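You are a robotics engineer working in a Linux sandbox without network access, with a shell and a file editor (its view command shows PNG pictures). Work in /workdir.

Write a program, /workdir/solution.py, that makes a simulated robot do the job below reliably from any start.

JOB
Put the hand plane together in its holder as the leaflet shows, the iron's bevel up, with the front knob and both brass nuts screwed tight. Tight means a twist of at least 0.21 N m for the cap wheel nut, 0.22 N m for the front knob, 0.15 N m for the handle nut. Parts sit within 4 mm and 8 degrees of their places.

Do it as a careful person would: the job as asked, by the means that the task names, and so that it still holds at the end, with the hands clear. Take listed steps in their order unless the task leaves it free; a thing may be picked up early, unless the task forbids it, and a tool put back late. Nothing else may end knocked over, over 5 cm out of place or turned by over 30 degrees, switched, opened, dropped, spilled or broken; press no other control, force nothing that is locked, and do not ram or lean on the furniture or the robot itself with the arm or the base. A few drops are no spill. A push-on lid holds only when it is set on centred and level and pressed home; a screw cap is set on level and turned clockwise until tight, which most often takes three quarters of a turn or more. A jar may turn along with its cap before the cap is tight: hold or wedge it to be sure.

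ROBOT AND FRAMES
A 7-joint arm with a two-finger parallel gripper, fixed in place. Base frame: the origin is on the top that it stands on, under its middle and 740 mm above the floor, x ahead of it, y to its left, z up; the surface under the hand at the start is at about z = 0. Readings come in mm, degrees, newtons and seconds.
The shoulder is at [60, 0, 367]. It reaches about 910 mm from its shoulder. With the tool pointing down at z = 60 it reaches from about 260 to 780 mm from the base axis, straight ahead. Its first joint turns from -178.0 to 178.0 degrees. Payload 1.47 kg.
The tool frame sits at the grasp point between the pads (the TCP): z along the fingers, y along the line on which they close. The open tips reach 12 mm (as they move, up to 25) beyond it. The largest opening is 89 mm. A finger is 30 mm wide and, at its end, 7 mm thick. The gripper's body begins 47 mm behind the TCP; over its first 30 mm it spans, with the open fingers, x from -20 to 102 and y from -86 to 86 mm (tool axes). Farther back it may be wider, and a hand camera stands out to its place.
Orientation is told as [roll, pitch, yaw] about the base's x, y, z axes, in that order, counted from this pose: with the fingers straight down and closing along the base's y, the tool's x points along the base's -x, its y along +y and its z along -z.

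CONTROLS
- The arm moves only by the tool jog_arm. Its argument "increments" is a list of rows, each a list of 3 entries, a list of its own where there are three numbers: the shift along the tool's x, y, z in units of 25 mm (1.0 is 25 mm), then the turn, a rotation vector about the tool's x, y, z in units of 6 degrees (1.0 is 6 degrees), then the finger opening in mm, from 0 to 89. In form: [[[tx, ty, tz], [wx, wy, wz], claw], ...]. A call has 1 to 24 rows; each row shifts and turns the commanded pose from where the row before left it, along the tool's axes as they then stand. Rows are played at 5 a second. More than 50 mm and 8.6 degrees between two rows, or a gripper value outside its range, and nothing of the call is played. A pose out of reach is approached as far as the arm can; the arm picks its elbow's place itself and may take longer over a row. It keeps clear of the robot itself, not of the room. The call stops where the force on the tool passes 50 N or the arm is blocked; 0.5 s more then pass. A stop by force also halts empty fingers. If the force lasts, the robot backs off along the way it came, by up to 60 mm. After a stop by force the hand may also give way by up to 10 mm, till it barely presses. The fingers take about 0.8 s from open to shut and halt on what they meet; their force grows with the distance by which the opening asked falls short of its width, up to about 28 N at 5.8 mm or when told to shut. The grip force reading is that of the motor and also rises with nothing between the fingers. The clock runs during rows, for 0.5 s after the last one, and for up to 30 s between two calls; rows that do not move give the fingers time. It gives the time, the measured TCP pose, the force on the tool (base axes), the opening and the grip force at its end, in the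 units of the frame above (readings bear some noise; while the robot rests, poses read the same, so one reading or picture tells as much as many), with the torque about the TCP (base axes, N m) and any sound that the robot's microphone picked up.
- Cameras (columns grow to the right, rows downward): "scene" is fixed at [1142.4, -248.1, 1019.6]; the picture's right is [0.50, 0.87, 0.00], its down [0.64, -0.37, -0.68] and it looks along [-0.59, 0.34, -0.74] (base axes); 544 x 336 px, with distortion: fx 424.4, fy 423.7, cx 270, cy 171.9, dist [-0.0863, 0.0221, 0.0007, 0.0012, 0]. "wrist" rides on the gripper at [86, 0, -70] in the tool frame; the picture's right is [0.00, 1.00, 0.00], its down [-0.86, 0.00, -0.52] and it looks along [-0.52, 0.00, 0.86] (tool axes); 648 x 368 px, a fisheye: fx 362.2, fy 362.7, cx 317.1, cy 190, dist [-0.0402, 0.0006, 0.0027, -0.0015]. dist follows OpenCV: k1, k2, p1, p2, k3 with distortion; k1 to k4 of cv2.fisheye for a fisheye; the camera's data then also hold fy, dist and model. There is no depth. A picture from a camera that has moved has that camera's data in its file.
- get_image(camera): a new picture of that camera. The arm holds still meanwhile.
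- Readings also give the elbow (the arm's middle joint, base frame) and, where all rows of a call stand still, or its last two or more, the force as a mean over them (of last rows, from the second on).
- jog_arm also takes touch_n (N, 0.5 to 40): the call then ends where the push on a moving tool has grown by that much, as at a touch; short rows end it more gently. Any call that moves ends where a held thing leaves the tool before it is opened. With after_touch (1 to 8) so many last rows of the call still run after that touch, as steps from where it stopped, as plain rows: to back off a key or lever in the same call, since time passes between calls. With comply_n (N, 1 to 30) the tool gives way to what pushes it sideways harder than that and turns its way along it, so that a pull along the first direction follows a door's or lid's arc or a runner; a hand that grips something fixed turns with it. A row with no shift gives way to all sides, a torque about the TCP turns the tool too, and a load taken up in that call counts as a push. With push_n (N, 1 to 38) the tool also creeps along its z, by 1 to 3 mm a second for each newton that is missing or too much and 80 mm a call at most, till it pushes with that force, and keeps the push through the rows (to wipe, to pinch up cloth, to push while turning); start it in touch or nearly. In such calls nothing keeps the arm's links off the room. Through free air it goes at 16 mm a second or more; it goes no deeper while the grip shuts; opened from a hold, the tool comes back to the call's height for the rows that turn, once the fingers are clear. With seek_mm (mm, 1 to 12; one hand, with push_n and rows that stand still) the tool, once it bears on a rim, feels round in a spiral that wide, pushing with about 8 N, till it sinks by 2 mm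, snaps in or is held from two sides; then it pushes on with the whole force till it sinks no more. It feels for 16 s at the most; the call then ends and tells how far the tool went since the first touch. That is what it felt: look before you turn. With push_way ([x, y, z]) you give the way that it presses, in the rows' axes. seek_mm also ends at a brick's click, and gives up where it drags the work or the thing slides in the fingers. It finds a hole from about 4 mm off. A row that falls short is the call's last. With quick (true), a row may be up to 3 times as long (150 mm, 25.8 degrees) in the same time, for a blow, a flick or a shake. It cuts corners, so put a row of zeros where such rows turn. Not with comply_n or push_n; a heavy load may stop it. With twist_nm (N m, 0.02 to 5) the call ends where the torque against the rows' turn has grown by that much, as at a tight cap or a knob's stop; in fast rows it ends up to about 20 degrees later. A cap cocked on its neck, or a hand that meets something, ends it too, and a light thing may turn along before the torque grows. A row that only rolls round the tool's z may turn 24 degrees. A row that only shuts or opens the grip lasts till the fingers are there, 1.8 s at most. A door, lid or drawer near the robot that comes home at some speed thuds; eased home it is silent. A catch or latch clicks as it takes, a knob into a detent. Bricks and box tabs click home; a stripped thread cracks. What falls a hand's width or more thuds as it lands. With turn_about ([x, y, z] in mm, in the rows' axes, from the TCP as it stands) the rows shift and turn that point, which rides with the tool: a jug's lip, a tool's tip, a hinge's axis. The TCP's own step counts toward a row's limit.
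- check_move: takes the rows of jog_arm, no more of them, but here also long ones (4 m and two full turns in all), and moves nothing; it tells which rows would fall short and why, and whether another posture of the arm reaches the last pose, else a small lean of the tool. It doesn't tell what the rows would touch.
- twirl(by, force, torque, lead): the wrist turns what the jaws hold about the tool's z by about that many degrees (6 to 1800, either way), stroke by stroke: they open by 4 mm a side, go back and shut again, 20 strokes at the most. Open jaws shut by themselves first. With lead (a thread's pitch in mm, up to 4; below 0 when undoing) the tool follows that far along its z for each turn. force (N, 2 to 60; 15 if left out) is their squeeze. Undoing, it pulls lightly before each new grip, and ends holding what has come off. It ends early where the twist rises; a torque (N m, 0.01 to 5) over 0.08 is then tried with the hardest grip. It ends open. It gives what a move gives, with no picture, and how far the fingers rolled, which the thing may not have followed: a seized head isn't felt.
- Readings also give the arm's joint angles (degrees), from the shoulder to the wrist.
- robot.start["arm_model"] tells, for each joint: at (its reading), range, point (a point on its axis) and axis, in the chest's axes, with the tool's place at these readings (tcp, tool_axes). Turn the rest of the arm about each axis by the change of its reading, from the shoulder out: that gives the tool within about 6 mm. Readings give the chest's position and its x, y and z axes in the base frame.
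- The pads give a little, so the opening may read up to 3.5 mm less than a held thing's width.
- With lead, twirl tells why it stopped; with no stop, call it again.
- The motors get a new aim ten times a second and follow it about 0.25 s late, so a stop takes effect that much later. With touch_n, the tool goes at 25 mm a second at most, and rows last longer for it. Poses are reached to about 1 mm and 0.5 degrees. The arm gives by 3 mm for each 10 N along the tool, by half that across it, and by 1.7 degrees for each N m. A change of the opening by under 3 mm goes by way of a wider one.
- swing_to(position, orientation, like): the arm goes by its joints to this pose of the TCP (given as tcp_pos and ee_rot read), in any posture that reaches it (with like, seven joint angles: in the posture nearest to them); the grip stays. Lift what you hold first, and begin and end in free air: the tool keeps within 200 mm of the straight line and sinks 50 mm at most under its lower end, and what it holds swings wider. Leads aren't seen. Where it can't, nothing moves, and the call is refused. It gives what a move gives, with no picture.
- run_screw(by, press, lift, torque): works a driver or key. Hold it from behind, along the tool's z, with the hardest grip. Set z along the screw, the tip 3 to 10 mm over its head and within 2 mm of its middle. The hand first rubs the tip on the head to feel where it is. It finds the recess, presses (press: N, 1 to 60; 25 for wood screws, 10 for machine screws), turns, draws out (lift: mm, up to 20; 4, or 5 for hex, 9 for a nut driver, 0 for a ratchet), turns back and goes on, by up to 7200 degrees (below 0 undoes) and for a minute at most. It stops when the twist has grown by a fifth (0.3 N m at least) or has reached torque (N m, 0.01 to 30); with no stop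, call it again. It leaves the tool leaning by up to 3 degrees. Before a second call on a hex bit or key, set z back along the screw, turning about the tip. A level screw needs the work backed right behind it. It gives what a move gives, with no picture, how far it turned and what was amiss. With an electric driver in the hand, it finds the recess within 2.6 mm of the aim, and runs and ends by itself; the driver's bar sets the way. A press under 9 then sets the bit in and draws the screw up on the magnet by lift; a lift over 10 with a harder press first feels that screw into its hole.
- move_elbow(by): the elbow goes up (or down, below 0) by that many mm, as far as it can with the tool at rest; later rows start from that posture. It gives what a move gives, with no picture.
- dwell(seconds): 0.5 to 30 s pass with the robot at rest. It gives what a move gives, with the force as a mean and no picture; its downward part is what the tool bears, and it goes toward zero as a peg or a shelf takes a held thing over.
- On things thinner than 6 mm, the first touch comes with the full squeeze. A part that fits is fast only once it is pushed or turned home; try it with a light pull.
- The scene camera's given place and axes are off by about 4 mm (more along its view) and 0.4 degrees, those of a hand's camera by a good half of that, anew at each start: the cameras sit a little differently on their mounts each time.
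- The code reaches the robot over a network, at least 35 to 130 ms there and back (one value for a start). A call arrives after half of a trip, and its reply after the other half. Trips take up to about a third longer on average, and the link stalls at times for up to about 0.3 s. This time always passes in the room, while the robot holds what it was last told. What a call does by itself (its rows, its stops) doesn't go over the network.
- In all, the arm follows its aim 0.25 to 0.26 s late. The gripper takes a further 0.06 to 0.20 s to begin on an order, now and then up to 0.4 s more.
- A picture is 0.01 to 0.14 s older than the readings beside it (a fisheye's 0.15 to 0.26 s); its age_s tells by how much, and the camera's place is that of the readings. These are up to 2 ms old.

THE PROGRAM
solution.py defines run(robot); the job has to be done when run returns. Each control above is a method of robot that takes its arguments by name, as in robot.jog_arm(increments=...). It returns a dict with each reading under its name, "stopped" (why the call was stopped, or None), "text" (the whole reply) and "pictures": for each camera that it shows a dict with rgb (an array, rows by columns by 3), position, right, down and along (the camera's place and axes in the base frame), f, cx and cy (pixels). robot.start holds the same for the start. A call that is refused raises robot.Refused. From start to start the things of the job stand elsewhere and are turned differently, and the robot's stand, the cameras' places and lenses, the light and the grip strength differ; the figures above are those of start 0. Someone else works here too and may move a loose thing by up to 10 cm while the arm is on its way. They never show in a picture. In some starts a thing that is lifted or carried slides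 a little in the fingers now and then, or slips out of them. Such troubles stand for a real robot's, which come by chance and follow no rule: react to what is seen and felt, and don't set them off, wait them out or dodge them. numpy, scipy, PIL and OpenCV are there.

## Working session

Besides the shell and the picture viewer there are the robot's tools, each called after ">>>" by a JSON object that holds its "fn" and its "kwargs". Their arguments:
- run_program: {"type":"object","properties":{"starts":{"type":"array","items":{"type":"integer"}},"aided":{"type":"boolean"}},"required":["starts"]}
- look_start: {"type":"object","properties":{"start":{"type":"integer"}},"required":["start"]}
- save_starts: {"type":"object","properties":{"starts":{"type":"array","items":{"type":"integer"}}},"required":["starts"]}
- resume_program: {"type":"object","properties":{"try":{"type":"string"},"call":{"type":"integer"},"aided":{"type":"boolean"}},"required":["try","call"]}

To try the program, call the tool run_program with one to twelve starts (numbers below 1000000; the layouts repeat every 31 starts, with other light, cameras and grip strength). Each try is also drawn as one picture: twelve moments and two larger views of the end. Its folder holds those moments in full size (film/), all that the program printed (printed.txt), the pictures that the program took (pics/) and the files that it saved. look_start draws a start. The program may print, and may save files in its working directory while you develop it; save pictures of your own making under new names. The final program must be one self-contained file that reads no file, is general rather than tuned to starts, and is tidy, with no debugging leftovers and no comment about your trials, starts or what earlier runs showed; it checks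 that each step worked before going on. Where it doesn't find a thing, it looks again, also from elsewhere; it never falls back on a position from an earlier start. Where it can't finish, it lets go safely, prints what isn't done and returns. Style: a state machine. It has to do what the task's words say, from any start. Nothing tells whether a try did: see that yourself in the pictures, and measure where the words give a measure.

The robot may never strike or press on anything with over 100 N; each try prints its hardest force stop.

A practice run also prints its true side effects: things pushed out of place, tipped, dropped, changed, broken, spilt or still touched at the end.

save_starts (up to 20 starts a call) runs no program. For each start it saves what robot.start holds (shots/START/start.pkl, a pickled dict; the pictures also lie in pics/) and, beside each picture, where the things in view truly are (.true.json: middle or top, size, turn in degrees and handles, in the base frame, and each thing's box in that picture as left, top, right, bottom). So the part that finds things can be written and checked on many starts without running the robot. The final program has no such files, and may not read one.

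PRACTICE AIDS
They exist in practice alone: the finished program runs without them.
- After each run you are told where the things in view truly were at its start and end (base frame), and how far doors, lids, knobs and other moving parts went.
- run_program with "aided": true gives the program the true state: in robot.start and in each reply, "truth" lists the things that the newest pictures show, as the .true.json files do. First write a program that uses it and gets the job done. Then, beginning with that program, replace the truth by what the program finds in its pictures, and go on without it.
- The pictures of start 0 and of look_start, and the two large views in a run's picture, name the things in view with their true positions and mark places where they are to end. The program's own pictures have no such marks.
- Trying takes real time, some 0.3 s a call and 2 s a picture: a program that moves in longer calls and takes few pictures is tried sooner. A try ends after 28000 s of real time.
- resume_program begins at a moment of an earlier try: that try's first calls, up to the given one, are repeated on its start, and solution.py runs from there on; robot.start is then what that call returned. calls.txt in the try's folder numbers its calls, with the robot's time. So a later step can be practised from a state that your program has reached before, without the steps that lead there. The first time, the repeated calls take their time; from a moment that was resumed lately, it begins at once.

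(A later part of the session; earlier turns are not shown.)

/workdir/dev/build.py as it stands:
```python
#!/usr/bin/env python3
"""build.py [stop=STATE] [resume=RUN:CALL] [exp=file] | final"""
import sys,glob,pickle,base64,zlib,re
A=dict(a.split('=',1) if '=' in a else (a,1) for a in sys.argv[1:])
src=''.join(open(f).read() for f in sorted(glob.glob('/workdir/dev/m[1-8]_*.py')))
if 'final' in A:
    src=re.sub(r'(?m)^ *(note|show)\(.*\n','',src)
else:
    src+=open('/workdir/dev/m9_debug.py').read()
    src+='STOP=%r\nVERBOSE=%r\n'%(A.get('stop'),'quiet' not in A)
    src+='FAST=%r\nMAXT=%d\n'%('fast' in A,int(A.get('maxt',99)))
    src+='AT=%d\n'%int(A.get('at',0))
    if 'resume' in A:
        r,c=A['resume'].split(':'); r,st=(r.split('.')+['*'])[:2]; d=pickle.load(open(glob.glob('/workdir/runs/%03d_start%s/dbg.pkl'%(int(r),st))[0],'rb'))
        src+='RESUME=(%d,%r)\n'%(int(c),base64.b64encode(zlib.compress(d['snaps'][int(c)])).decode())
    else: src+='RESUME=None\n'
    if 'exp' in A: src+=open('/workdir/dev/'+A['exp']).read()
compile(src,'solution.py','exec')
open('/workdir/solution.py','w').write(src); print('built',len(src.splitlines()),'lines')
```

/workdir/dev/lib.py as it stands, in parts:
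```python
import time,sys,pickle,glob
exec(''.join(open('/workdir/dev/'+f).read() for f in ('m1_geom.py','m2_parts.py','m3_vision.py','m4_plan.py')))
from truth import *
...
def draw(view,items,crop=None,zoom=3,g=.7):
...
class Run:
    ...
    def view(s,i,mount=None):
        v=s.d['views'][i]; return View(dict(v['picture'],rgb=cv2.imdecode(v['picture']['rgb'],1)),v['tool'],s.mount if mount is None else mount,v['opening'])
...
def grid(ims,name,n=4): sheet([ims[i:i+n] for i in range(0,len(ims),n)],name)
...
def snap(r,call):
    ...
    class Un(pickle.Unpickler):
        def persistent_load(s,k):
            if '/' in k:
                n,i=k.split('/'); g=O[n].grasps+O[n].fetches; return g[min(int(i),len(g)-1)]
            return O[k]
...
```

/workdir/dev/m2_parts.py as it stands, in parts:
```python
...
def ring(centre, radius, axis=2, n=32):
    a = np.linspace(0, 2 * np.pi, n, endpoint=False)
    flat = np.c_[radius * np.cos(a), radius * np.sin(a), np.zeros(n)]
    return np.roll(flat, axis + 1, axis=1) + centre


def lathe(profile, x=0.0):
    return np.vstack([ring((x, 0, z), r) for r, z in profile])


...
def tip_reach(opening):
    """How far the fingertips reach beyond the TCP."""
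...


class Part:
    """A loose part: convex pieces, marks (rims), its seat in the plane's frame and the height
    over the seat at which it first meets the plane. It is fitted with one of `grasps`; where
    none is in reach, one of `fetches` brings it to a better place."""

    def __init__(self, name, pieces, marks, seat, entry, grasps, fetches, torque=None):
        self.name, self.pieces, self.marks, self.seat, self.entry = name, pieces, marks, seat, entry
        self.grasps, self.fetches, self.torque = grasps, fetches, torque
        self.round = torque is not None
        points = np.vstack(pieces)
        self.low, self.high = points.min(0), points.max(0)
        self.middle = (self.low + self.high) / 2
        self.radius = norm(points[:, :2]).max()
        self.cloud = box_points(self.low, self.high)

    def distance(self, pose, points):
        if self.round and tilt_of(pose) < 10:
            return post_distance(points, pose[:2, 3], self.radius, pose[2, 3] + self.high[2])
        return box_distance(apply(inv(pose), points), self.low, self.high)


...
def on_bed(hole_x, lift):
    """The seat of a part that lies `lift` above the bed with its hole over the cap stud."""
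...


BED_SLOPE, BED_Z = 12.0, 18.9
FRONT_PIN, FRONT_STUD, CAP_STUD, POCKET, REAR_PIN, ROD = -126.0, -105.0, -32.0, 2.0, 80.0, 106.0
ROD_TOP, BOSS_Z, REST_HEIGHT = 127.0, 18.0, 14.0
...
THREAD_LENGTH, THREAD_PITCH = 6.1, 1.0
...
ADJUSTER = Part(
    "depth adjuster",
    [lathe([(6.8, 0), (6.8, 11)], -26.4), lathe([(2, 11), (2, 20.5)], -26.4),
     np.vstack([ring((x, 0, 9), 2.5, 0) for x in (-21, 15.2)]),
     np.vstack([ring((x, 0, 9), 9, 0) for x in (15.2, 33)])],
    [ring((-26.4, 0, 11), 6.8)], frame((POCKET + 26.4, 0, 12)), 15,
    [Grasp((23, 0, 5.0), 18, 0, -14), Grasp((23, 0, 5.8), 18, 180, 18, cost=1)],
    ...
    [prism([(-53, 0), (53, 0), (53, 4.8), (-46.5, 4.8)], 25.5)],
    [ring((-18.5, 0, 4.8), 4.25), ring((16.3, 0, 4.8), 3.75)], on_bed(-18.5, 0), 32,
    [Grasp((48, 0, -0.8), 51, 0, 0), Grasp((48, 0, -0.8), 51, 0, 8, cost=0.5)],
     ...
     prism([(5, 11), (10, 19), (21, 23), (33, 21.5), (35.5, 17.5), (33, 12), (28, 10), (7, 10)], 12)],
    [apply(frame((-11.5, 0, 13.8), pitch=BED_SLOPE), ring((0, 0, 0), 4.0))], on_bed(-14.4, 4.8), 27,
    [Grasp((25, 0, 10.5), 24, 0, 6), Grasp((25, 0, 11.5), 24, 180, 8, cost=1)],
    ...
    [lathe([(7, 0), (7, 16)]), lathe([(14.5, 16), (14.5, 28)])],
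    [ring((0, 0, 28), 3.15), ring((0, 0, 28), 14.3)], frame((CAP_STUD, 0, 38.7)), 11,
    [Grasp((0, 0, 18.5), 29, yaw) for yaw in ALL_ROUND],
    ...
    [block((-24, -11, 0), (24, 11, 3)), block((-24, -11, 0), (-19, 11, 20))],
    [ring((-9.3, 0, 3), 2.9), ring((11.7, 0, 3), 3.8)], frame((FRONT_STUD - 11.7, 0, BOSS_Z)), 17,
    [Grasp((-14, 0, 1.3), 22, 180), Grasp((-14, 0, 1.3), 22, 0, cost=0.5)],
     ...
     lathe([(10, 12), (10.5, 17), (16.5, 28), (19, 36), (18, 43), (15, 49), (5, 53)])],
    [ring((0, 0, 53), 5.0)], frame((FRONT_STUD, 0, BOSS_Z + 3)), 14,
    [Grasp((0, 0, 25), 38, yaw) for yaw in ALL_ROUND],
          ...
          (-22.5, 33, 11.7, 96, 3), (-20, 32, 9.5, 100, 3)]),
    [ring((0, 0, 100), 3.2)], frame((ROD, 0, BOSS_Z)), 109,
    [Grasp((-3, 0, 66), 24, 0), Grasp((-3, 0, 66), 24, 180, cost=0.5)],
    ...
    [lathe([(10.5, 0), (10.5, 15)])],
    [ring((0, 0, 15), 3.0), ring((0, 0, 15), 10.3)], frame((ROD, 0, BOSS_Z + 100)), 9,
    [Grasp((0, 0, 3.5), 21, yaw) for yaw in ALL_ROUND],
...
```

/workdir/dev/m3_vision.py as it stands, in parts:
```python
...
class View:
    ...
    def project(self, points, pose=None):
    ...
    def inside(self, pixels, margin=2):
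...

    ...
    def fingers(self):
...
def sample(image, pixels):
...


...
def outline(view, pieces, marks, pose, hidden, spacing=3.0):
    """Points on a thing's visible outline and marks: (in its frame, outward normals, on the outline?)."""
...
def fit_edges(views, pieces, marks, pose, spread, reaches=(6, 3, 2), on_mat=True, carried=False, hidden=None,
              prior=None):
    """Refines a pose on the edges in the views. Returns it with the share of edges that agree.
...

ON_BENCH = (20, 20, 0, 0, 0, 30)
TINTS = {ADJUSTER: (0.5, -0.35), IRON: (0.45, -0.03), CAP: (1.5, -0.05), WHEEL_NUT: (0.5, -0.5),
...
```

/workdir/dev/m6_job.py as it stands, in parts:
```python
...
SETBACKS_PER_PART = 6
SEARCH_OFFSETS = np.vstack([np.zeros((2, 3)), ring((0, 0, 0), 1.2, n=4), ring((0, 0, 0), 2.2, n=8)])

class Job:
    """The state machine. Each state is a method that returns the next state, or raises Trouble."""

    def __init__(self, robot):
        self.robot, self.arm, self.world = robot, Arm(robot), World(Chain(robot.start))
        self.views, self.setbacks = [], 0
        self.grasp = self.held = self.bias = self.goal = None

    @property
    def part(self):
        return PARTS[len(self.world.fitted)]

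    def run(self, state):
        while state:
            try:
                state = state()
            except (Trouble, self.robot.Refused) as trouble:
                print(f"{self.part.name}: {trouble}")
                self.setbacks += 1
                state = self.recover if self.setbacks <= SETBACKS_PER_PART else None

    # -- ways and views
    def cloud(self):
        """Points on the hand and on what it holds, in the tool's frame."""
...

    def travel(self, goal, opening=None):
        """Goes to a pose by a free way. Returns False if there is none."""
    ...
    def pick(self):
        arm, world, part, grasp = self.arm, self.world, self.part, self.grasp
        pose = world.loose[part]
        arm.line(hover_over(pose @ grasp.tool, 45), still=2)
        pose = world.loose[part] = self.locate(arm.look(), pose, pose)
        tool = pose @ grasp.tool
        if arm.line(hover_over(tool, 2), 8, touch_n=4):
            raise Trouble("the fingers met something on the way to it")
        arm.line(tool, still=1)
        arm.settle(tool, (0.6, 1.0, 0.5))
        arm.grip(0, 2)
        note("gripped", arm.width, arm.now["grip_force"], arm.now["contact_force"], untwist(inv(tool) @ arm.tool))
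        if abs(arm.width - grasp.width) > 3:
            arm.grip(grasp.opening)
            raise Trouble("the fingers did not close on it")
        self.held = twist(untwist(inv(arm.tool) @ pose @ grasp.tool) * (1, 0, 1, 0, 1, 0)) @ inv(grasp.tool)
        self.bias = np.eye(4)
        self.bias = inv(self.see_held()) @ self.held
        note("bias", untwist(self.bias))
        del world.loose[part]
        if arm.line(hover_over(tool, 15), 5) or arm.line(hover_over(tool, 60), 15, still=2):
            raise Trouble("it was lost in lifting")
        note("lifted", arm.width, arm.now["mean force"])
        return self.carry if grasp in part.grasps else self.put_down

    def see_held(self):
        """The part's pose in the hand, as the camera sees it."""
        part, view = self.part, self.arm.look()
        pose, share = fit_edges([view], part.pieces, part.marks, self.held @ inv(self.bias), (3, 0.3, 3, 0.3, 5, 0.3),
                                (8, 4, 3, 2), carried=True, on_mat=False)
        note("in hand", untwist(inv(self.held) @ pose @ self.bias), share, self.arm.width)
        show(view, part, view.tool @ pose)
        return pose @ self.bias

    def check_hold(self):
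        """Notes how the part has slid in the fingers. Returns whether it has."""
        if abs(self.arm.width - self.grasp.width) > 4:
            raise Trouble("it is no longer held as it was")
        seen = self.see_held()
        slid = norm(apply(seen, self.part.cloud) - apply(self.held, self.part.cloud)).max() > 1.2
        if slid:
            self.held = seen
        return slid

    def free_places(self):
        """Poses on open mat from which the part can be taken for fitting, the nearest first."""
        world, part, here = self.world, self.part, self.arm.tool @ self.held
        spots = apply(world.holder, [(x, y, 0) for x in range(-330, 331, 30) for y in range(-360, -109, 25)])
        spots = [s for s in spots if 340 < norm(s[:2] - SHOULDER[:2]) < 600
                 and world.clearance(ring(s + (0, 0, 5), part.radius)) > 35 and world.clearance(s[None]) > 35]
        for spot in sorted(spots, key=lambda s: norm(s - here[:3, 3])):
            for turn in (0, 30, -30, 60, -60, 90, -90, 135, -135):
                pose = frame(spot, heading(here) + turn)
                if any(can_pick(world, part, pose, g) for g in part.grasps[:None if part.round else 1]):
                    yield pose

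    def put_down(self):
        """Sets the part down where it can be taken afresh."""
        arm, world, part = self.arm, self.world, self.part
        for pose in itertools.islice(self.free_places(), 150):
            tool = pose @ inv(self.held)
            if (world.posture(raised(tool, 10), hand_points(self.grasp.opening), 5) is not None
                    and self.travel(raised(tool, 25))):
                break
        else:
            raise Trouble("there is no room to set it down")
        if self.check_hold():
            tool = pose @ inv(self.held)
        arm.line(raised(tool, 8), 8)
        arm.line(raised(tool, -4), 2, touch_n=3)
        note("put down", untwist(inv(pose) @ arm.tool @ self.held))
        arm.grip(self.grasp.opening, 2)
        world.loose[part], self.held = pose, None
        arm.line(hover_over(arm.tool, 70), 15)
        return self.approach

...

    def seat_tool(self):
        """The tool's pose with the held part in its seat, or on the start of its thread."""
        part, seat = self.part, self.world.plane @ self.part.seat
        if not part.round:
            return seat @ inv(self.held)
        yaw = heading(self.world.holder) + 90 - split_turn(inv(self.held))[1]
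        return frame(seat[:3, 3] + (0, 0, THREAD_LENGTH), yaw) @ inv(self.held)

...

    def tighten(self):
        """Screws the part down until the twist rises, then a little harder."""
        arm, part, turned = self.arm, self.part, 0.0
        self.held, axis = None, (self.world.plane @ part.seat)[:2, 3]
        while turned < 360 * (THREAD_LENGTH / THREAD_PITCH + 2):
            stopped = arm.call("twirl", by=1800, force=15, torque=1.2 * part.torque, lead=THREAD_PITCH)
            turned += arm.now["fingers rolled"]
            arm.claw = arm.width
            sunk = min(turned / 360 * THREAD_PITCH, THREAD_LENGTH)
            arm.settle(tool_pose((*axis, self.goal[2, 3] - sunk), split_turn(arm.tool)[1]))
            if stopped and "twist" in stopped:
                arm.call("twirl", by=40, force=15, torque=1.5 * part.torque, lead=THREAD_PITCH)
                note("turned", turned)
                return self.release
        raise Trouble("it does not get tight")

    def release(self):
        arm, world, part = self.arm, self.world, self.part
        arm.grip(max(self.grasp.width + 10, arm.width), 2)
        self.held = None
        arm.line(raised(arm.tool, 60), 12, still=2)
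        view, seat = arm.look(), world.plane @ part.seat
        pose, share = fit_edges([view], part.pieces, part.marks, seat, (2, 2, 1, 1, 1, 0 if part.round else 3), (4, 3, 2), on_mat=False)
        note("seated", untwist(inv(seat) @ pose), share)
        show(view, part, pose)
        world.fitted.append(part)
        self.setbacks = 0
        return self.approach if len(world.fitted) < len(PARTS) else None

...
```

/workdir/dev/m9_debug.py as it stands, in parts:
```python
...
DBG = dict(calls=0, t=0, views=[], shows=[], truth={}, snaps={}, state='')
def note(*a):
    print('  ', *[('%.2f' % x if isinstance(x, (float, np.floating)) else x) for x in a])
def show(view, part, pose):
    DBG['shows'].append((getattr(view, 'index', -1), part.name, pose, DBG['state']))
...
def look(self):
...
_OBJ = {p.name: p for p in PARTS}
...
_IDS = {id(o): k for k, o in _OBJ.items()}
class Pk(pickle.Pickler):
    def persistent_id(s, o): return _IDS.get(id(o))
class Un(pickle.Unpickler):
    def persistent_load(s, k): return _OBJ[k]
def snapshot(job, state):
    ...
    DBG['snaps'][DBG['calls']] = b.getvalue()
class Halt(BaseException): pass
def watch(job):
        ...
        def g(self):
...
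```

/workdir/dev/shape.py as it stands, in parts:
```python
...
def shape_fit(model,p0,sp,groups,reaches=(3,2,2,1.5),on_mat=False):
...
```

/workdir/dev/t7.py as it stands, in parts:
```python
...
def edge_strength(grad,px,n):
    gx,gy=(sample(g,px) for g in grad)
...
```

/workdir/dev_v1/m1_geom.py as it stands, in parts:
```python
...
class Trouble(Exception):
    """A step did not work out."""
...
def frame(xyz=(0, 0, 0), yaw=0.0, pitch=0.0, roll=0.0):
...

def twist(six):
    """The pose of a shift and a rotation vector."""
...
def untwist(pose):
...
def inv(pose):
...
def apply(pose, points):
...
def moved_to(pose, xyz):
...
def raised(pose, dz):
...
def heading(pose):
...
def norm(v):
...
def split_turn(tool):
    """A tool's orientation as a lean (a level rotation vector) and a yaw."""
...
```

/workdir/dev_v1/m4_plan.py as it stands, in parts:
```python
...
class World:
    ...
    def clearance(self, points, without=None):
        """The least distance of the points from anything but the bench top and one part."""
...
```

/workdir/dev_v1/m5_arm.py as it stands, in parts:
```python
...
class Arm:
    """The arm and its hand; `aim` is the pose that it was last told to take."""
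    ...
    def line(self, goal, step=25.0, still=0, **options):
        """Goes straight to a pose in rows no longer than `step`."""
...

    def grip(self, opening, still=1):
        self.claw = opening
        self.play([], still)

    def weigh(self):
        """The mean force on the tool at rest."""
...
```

View /workdir/pics/o.png

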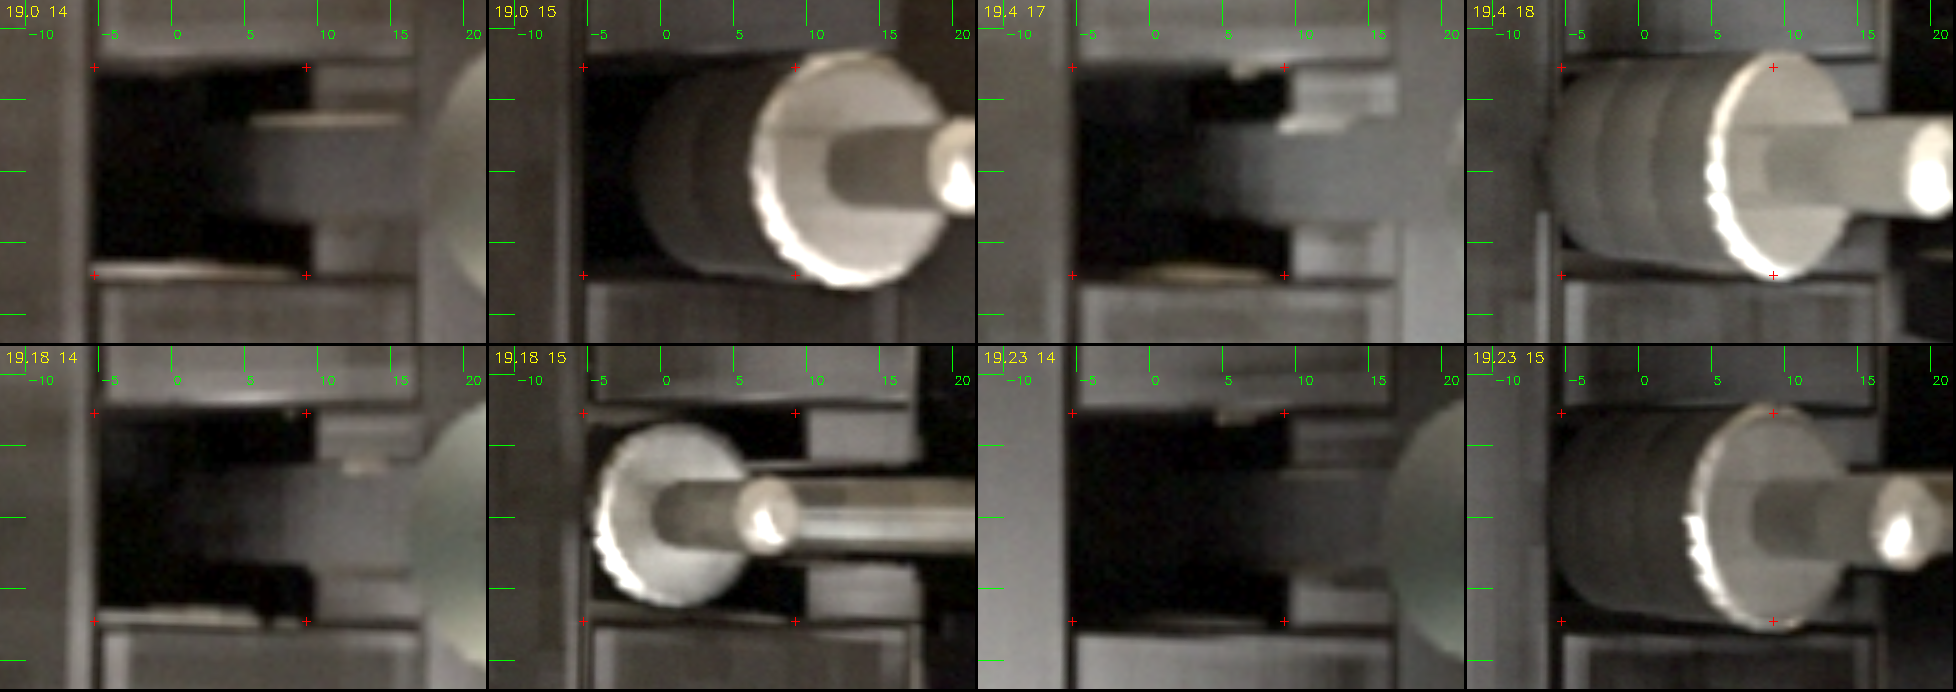

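```bash
cd /workdir/dev; cat > fit2.py <<'E'
from shape import *
def studs(p):
    x=p[:5]; top=p[5:10]; rad=p[10:15]; low=(18,18,19,18,40)
    return [lathe([(r,z0),(r,t-.6),(r-.6,t)],xx) for xx,t,r,z0 in zip(x,top,rad,low)],[]
if __name__=='__main__':
  for runs in (['19.0'],['19.4'],['19.18'],['19.23'],['19.0','19.4','19.18','19.23']):
    G=[]
    for n in runs:
        r=Run(n); G.append(([r.view(i) for i,v in enumerate(r.d['views']) if v['state'].startswith('calib')],r.plane,np.array([.01,.3,0,0,0,.1])))
    p,poses=shape_fit(studs,[-126,-105,-32,80,106,25,34.5,49.5,28,127,2,3,3,2.5,3],[1]*10+[.3]*5,G)
    print([untwist(inv(g[1])@q) for g,q in zip(G,poses)])
  ims=[]
  for k in range(4):
    for v in G[2][0][1:]:
        pc=studs(p)[0][[1,2,3,4][k]]
        px=v.project(apply(poses[2],pc))
        if v.inside(px).mean()>.4: ims.append(draw(v,[([pc],[],poses[2],(0,255,0))],crop=320,zoom=5))
  grid(ims[:18],'o',6)
E
python3 fit2.py
```

```text
params [-126.01 -105.11  -32.2    79.86  105.85   24.69   34.22   48.63   27.91  126.56    1.82    2.89    2.84    2.45    2.99] share 0.67
   sd  [0.35 0.23 0.25 0.51 0.12 0.74 0.92 0.51 0.98 0.43 0.2  0.14 0.14 0.25 0.08]
[array([-0.  , -0.01, -0.  ,  0.  , -0.  , -0.03])]
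params [-126.05 -104.98  -32.29   79.48  105.91   24.52   34.07   48.59   27.93  126.57    1.82    2.91    2.89    2.41    2.99] share 0.72
   sd  [0.37 0.23 0.22 0.43 0.13 0.75 0.88 0.52 0.99 0.43 0.2  0.14 0.12 0.23 0.08]
[array([-0.  ,  0.09, -0.  ,  0.  , -0.  , -0.02])]
params [-125.94 -105.07  -32.25   79.62  106.01   24.49   34.26   48.49   27.94  126.63    1.8     2.85    2.85    2.43    2.99] share 0.72
   sd  [0.3  0.24 0.21 0.54 0.12 0.81 0.94 0.52 0.98 0.43 0.19 0.15 0.12 0.24 0.08]
[array([-0.  ,  0.02, -0.  ,  0.  , -0.  , -0.04])]
params [-125.96 -104.99  -32.23   79.54  106.45   24.67   34.32   48.7    27.98  126.46    1.86    2.89    2.91    2.48    2.98] share 0.69
   sd  [0.31 0.24 0.29 0.49 0.12 0.76 0.95 0.6  0.99 0.44 0.19 0.15 0.14 0.23 0.08]
[array([-0.  ,  0.01, -0.  , -0.  ,  0.  ,  0.02])]
params [-126.09 -105.08  -32.25   79.37  105.99   24.18   32.64   48.26   27.65  126.43    1.66    2.82    2.84    2.31    3.  ] share 0.73
   sd  [0.18 0.11 0.12 0.27 0.07 0.5  0.35 0.27 0.87 0.24 0.13 0.08 0.07 0.17 0.04]
[array([-0.  , -0.01, -0.  ,  0.  , -0.  , -0.03]), array([-0.  ,  0.08, -0.  ,  0.  , -0.  , -0.02]), array([-0.  ,  0.03, -0.  ,  0.  , -0.  , -0.05]), array([ 0.  ,  0.04, -0.  , -0.  ,  0.  ,  0.01])]
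(969, 1938, 3)
```

View /workdir/pics/o.png

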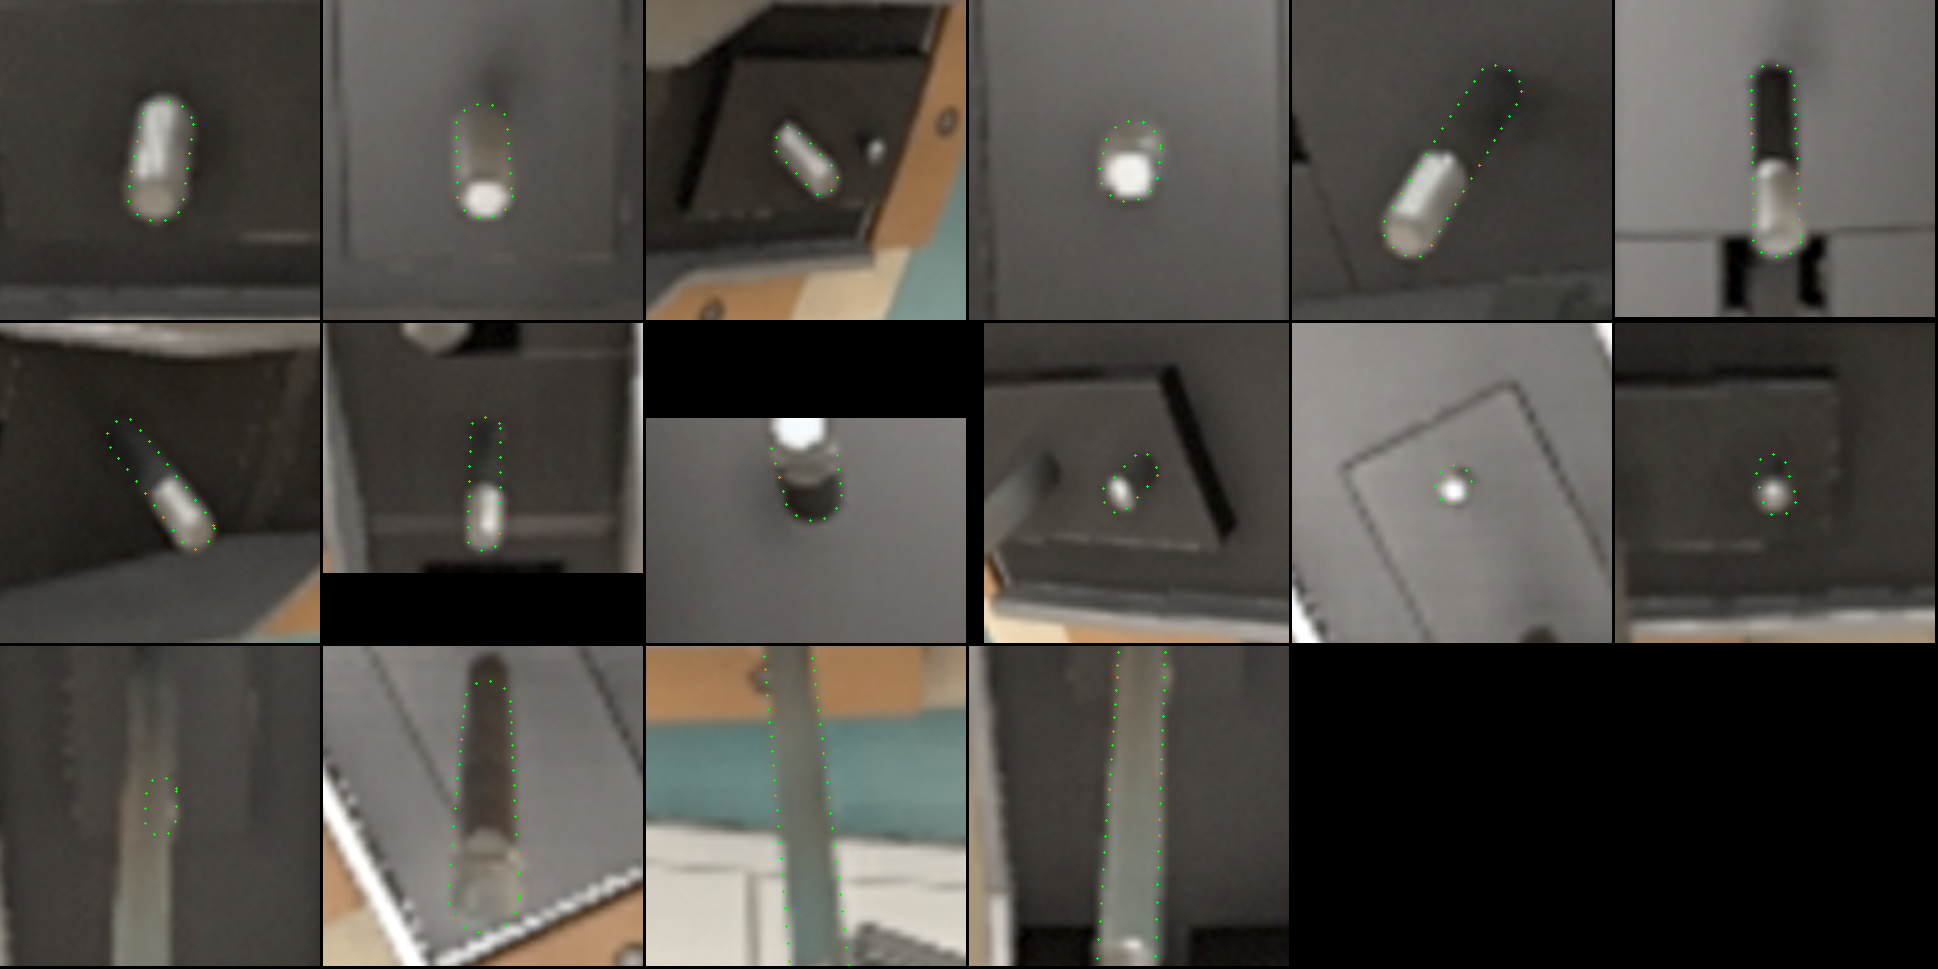

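```bash
cd /workdir/dev; cat > t9.py <<'E'
from lib import *
def stud(x,z0,t,r=2.9): return lathe([(r,z0),(r,t-.6),(r-.6,t)],x)
S=[stud(-105.05,21,34),stud(-32.25,38.5,48.6),stud(106,40,126.5,3)]
for n in ('19.0','19.4','19.18','19.23'):
    r=Run(n)
    for i,v in enumerate(r.d['views']):
        if i in (4,5,7,8) or v['state'] in('insert cap wheel nut','release cap wheel nut'):
            V=r.view(i)
            out=[]
            for k in ([0,1,2],[0],[1],[2]):
                pose,sh=fit_edges([V],[S[j] for j in k],[],r.plane,(1.5,1.5,0,0,0,.6 if len(k)>1 else 0),(4,3,2),on_mat=False)
                u=untwist(inv(r.plane)@pose); out.append('%5.2f %5.2f %5.2f s%.2f |'%(u[0],u[1],u[5],sh))
            print(n,i,v['state'][:7],*out)
E
python3 t9.py
```

```text
19.0 4 calibra  0.46  0.05  0.06 s0.83 |  0.41  0.04 -0.00 s0.82 |  0.21 -0.08 -0.00 s1.00 | -0.16 -0.28 -0.00 s0.83 |
19.0 5 calibra -0.37 -0.15  0.08 s0.74 | -0.33 -0.46 -0.00 s0.75 | -0.35 -0.11 -0.00 s0.83 |  0.00  0.00 -0.00 s0.00 |
19.0 7 calibra -0.70  0.15  0.05 s0.66 |  0.00  0.00 -0.00 s0.00 |  0.00  0.00 -0.00 s0.00 | -0.69  0.21 -0.00 s0.66 |
19.0 8 calibra -0.17  0.35 -0.05 s0.87 |  0.14  0.14 -0.00 s0.85 |  0.38  0.21 -0.00 s0.92 | -0.16  0.14 -0.00 s0.90 |
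19.4 4 calibra  0.62 -0.19  0.11 s0.86 |  0.26 -0.06  0.00 s0.82 |  0.54 -0.28  0.00 s0.91 |  0.01 -0.40  0.00 s0.84 |
19.4 5 calibra -0.46 -0.35  0.11 s0.79 | -0.15 -0.73  0.00 s0.85 | -0.28 -0.15  0.00 s0.84 |  0.00 -0.00  0.00 s0.00 |
19.4 7 calibra -0.75 -0.02 -0.01 s0.57 |  0.00 -0.00  0.00 s0.00 |  0.00 -0.00  0.00 s0.00 | -0.74 -0.03  0.00 s0.57 |
19.4 8 calibra -0.12  0.10 -0.03 s0.92 |  0.12 -0.04  0.00 s0.85 |  0.25  0.11  0.00 s0.92 | -0.15 -0.01  0.00 s0.95 |
19.18 4 calibra  0.39 -0.03  0.06 s0.80 |  0.33 -0.05 -0.00 s0.91 |  0.25 -0.35 -0.00 s1.00 | -0.15 -0.29 -0.00 s0.85 |
19.18 5 calibra -0.44 -0.38  0.09 s0.76 | -0.34 -0.34 -0.00 s0.60 | -0.25 -0.20 -0.00 s0.89 |  0.00  0.00 -0.00 s0.00 |
19.18 7 calibra  0.11  0.09  0.03 s0.77 |  0.00  0.00 -0.00 s0.00 |  0.00  0.00 -0.00 s0.00 |  0.13  0.13 -0.00 s0.77 |
19.18 8 calibra -0.05  0.21 -0.06 s0.87 |  0.12  0.07 -0.00 s0.85 |  0.32  0.18 -0.00 s0.77 | -0.06  0.02 -0.00 s0.89 |
19.23 4 calibra  0.06 -0.25  0.04 s0.76 |  0.17 -0.11  0.00 s0.64 |  0.14 -0.29  0.00 s0.80 | -0.04 -0.22  0.00 s0.77 |
19.23 5 calibra -0.37 -0.15  0.15 s0.80 | -0.19 -0.78  0.00 s0.95 | -0.46 -0.16  0.00 s0.95 | -0.00 -0.00  0.00 s0.00 |
19.23 7 calibra -0.62  0.21  0.06 s0.77 | -0.00 -0.00  0.00 s0.00 | -0.00 -0.00  0.00 s0.00 | -0.49  0.29  0.00 s0.74 |
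19.23 8 calibra  0.55  0.06 -0.12 s0.87 |  0.20  0.26  0.00 s0.62 |  0.36  0.35  0.00 s0.77 |  0.53 -0.18  0.00 s0.92 |
19.23 75 insert   0.47 -0.40 -0.21 s0.62 |  0.46  0.26  0.00 s0.40 | -0.43 -0.14  0.00 s0.50 |  0.35 -0.85  0.00 s0.96 |
19.23 76 insert   0.35 -0.19 -0.24 s0.56 |  0.28  0.30  0.00 s0.41 | -0.39 -0.21  0.00 s0.39 |  0.35 -0.63  0.00 s0.89 |
19.23 77 insert   0.41 -0.13 -0.16 s0.57 |  0.37  0.17  0.00 s0.43 |  0.29  0.14  0.00 s0.33 |  0.28 -0.51  0.00 s0.82 |
19.23 78 release -0.04 -0.14  0.00 s0.60 | -0.03 -0.10  0.00 s0.57 | -0.14 -0.38  0.00 s0.31 |  0.01 -0.12  0.00 s0.80 |
```

```bash
cd /workdir/dev
python3 - <<'E'
import re
def sub(f,a,b,n=1):
    s=open(f).read(); assert a in s,(f,a); open(f,'w').write(s.replace(a,b) if n==0 else s.replace(a,b,n))
f='m2_parts.py'
sub(f,'''    """A loose part: convex pieces, marks (rims), its seat in the plane's frame and the height
    over the seat at which it first meets the plane. It is fitted with one of `grasps`; where
    none is in reach, one of `fetches` brings it to a better place."""

    def __init__(self, name, pieces, marks, seat, entry, grasps, fetches, torque=None):
        self.name, self.pieces, self.marks, self.seat, self.entry = name, pieces, marks, seat, entry
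''','''    """A loose part: convex pieces, marks (circles on it) and its seat in the plane's frame.

    `nose` is the x of the hole or head that goes in first, `rims` are the heights over the seat
    at which the part may catch. It is fitted with one of `grasps`; where none is in reach, one
    of `fetches` brings it to a better place.
    """

    def __init__(self, name, pieces, marks, seat, nose, rims, grasps, fetches, torque=None):
        self.name, self.pieces, self.marks, self.seat = name, pieces, marks, seat
        self.nose, self.rims = np.array([nose, 0, 0]), rims
''')
sub(f,'-126.0, -105.0, -32.0, 2.0, 80.0, 106.0','-126.0, -105.0, -32.2, 2.3, 79.6, 106.0')
sub(f,'12)), 15,','12)), -26.4, (15.5, 12),')
sub(f,'on_bed(-18.5, 0), 32,','on_bed(-18.5, 0), -18.5, (30.5, 7),')
sub(f,'on_bed(-14.4, 4.8), 27,','on_bed(-14.4, 4.8), -14.4, (25.5,),')
sub(f,'38.7)), 11,','38.7)), 0, (10,),')
sub(f,'BOSS_Z)), 17,','BOSS_Z)), 11.7, (16, 6.5),')
sub(f,'BOSS_Z + 3)), 14,','BOSS_Z + 3)), 0, (13,),')
sub(f,'BOSS_Z)), 109,','BOSS_Z)), 0, (108.5, 10),')
sub(f,'BOSS_Z + 100)), 9,','BOSS_Z + 100)), 0, (8.5,),')
sub('m3_vision.py','''ON_BENCH = (20''','''def edge_strength(view, pixels, normals):
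    """From 0 to 1, how clearly an edge with each normal runs through each pixel."""
    log = np.log(cv2.GaussianBlur(view.rgb, (0, 0), 0.8) + 25)
    dx, dy = (sample(cv2.Sobel(log, cv2.CV_32F, *d, scale=1 / 8), pixels) for d in ((1, 0), (0, 1)))
    across, along = (norm(c - 0.6 * c.mean(-1, keepdims=True))
                     for c in (dx * normals[:, :1] + dy * normals[:, 1:], dy * normals[:, :1] - dx * normals[:, 1:]))
    clear = np.maximum(across - 0.7 * along, 0)
    return clear / (clear + 0.03)


class Hold:
    """A part in the hand. Its edges in a first picture tell later how far it has tipped and slid."""

    def __init__(self, view, part, pose):
        self.first = self.pose = pose
        self.tipped = self.slid = 0.0
        self.pinch = frame((0, 0, tip_reach(view.opening) - 5))
        points, normals, outer = outline(view, part.pieces, part.marks, view.tool @ pose, view.fingers(), 2.0)
        steps = np.arange(-2, 2.01, 0.25)
        strength = edge_strength(view, view.project(apply(view.tool @ pose, points)) + steps[:, None, None] * normals, normals)
        offsets = steps[(strength * np.exp(-0.5 * (steps[:, None] / 4) ** 2)).argmax(0)]
        keep = (strength.max(0) > 0.15) & (np.abs(offsets) < 2)
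        self.points, self.normals, self.offsets = points[keep], normals[keep], (offsets[:, None] * normals)[keep]
        self.weights = (strength.max(0) * np.where(outer, 1, 1.5) * (np.abs(normals[:, 1]) + 0.1))[keep]
        self.clarity = self.scores(view, [(0, 0)])[0]

    def posed(self, tipped, slid):
        return frame((0, 0, slid)) @ self.pinch @ frame(pitch=tipped) @ inv(self.pinch) @ self.first

    def scores(self, view, motions):
        points = np.array([apply(view.tool @ self.posed(*motion), self.points) for motion in motions])
        return edge_strength(view, view.project(points) + self.offsets, self.normals) @ self.weights / self.weights.sum()

    def follow(self, view):
        """Updates the pose from a new picture. Returns how well the edges match, about 1 at best."""
        best = last = np.array([self.tipped, self.slid])
        for tips, slides in ((np.arange(-24, 24.1, 1), np.arange(-4, 10.1, 0.5)),
                             (np.arange(-1, 1.1, 0.25), np.arange(-0.6, 0.61, 0.15))):
            motions = best + np.array(list(itertools.product(tips, slides)))
            scores = self.scores(view, motions) / self.clarity
            chosen = np.argmax(scores - np.abs(motions - last) ** 0.5 @ (0.01, 0.04))
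            best = motions[chosen]
        self.tipped, self.slid = best
        self.pose = self.posed(*best)
        return scores[chosen]


ON_BENCH = (20''')
f='m5_arm.py'
sub(f,'''    def grip(self''','''    def close_in(self, poses):
        """Goes through the poses, and corrects the aim by the mean error of the readings at them."""
        for count, pose in enumerate(poses, 1):
            if self.line(pose, 10, still=int(count == 1), touch_n=15):
                return
            self.aim = pose @ twist(untwist(inv(pose) @ self.tool) / count)

    def grip(self''')
f='m6_job.py'
s=open(f).read()
a=s.index("        self.held = twist(untwist(inv(arm.tool) @ pose @ grasp.tool)"); b=s.index("        del world.loose[part]")
s=s[:a]+'''        self.hold = Hold(arm.look(), part, twist(untwist(inv(arm.tool) @ tool) * (1, 0, 1, 0, 1, 0)) @ inv(grasp.tool))
'''+s[b:]
a=s.index("    def see_held(self)"); b=s.index("    def free_places")
s=s[:a]+'''    def check_hold(self):
        """Sees how the part lies in the fingers now."""
        if abs(self.arm.width - self.grasp.width) > 4:
            raise Trouble("it is no longer held as it was")
        view = self.arm.look()
        match = self.hold.follow(view)
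        note("hold", self.hold.tipped, self.hold.slid, "match", match, "width", self.arm.width, "gap", self.gap())
        show(view, self.part, view.tool @ self.hold.pose)

'''+s[b:]
s=s.replace('''        if self.check_hold():
            tool = pose @ inv(self.held)
''','''        self.check_hold()
        tool = pose @ inv(self.held)
''')
a=s.index("    def seat_tool(self)"); b=s.index("    def tighten(self)")
s=s[:a]+'''    def seat_tool(self, gap, offset=(0, 0, 0)):
        """The tool's pose with the held part that far over its seat."""
        seat = frame(offset) @ raised(self.world.plane @ self.part.seat, gap)
        if self.part.round:
            seat = frame(seat[:3, 3], heading(self.world.holder) + 90 - split_turn(inv(self.held))[1])
        return seat @ inv(self.held)

    def gap(self):
        """How far the held part's nose is over its seat."""
        return (apply(self.arm.tool @ self.held, self.part.nose) - apply(self.part.seat, self.part.nose))[2]

    def carry(self):
        hover = self.seat_tool(self.part.rims[0] + 12)
        while self.world.clearance(apply(hover, self.cloud())) < 10 and hover[2, 3] < 400:
            hover = raised(hover, 5)
        if not self.travel(hover):
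            raise Trouble("there is no way to its seat")
        return self.insert

    def lower(self, offset):
        """Lowers the held part slowly past each rim. Returns whether it got to its seat or thread."""
        arm, part = self.arm, self.part
        end = THREAD_LENGTH * part.round
        for rim in part.rims:
            for _ in range(3):
                if self.gap() < rim + 2.5 or not arm.line(self.seat_tool(rim + 1.5, offset), 4, touch_n=12):
                    break
            arm.line(self.seat_tool(rim - 4, offset), 0.5, touch_n=15)
            note("rim", rim, (apply(inv(self.world.plane) @ arm.tool @ self.held, part.nose) - apply(part.seat, part.nose)), arm.now["contact_force"])
            self.check_hold()
            if self.gap() > max(rim - 2, end + 1.2):
                return False
            note(*probe(self, rim))
        if self.gap() > end + 1:
            arm.line(self.seat_tool(end, offset), 1.5, touch_n=10)
            note("end", (apply(inv(self.world.plane) @ arm.tool @ self.held, part.nose) - apply(part.seat, part.nose)), arm.now["contact_force"])
            self.check_hold()
        return self.gap() < end + 2.5

    def insert(self):
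        """Puts the part into its seat; where it catches, lifts it and tries a little aside."""
        arm, part = self.arm, self.part
        self.check_hold()
        for offset in SEARCH_OFFSETS:
            arm.close_in([self.seat_tool(part.rims[0] + height, offset) for height in (9, 7, 5, 3.5, 2)])
            if self.lower(offset):
                self.goal = arm.tool
                return self.tighten if part.round else self.release
            arm.line(raised(arm.aim, part.rims[0] + 6 - self.gap()), 5)
            self.check_hold()
            if abs(self.hold.tipped) > 9 or abs(self.hold.slid) > 2:
                raise Trouble("it has shifted in the fingers")
        raise Trouble("it does not go into its seat")

'''+s[b:]
s=s.replace("self.grasp = self.held = self.bias = self.goal = None","self.grasp = self.hold = self.goal = None")
s=s.replace('''    def run(self, state):''','''    @property
    def held(self):
        """The held part's pose in the tool's frame, or None."""
        return self.hold and self.hold.pose

    def run(self, state):''')
s=s.replace("self.held = None","self.hold = None").replace("world.loose[part], self.held = pose, None","world.loose[part], self.hold = pose, None").replace("self.held, axis = None","self.hold, axis = None")
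s=s.replace("ring((0, 0, 0), 1.2, n=4), ring((0, 0, 0), 2.2, n=8)])","ring((0, 0, 0), 0.9, n=6)[[0, 3, 1, 4, 2, 5]], ring((0, 0, 0), 1.8, n=8)])").replace("np.zeros((2, 3))","np.zeros((1, 3))")
open(f,'w').write(s)
f='m9_debug.py'
sub(f,"class Halt(BaseException)",'''def probe(job, rim):
    if not PROBE or rim != job.part.rims[0] + 0 * 1 or DBG.get('probed') == job.part.name: return ()
    DBG['probed'] = job.part.name
    arm, P, part = job.arm, job.world.plane, job.part
    home = arm.aim; f0 = None
    if part is ADJUSTER: home = raised(home, -3.5); arm.line(home, 0.5)
    f0 = arm.weigh()
    for ax in (0, 1):
        for sg in (1, -1):
            L = []
            for k in range(1, 12):
                arm.line(moved_to(home, home[:3, 3] + P[:3, ax] * sg * 0.3 * k), still=3)
                e = apply(inv(P) @ arm.tool @ job.held, part.nose) - apply(part.seat, part.nose); f = (np.array(arm.now['mean force']) - f0) @ P[:3, ax]
                L.append('%.2f:%.1f' % (e[ax], f))
                if -sg * f > 2.0: break
            print('   probe', part.name, 'xy'[ax], sg, *L)
            arm.line(home, still=1)
    return ()
class Halt(BaseException)''')
sub(f,"def note(*a):\n","def note(*a):\n    if not a: return\n")
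sub(f,"def persistent_id(s, o): return _IDS.get(id(o))","def persistent_id(s, o): return 'Hold' if o is Hold else _IDS.get(id(o))")
sub(f,"def persistent_load(s, k): return _OBJ[k]","def persistent_load(s, k): return Hold if k == 'Hold' else _OBJ[k]")
sub('build.py',"src+='AT=","src+='PROBE=%r\\n'%('probe' in A)\n    src+='AT=")
sub('lib.py',"            if '/' in k:","            if k=='Hold': return Hold\n            if '/' in k:")
E
grep -n "entry\|self.held =" m*.py; ./build.py fast maxt=4 probe
```

```text
built 1485 lines
```

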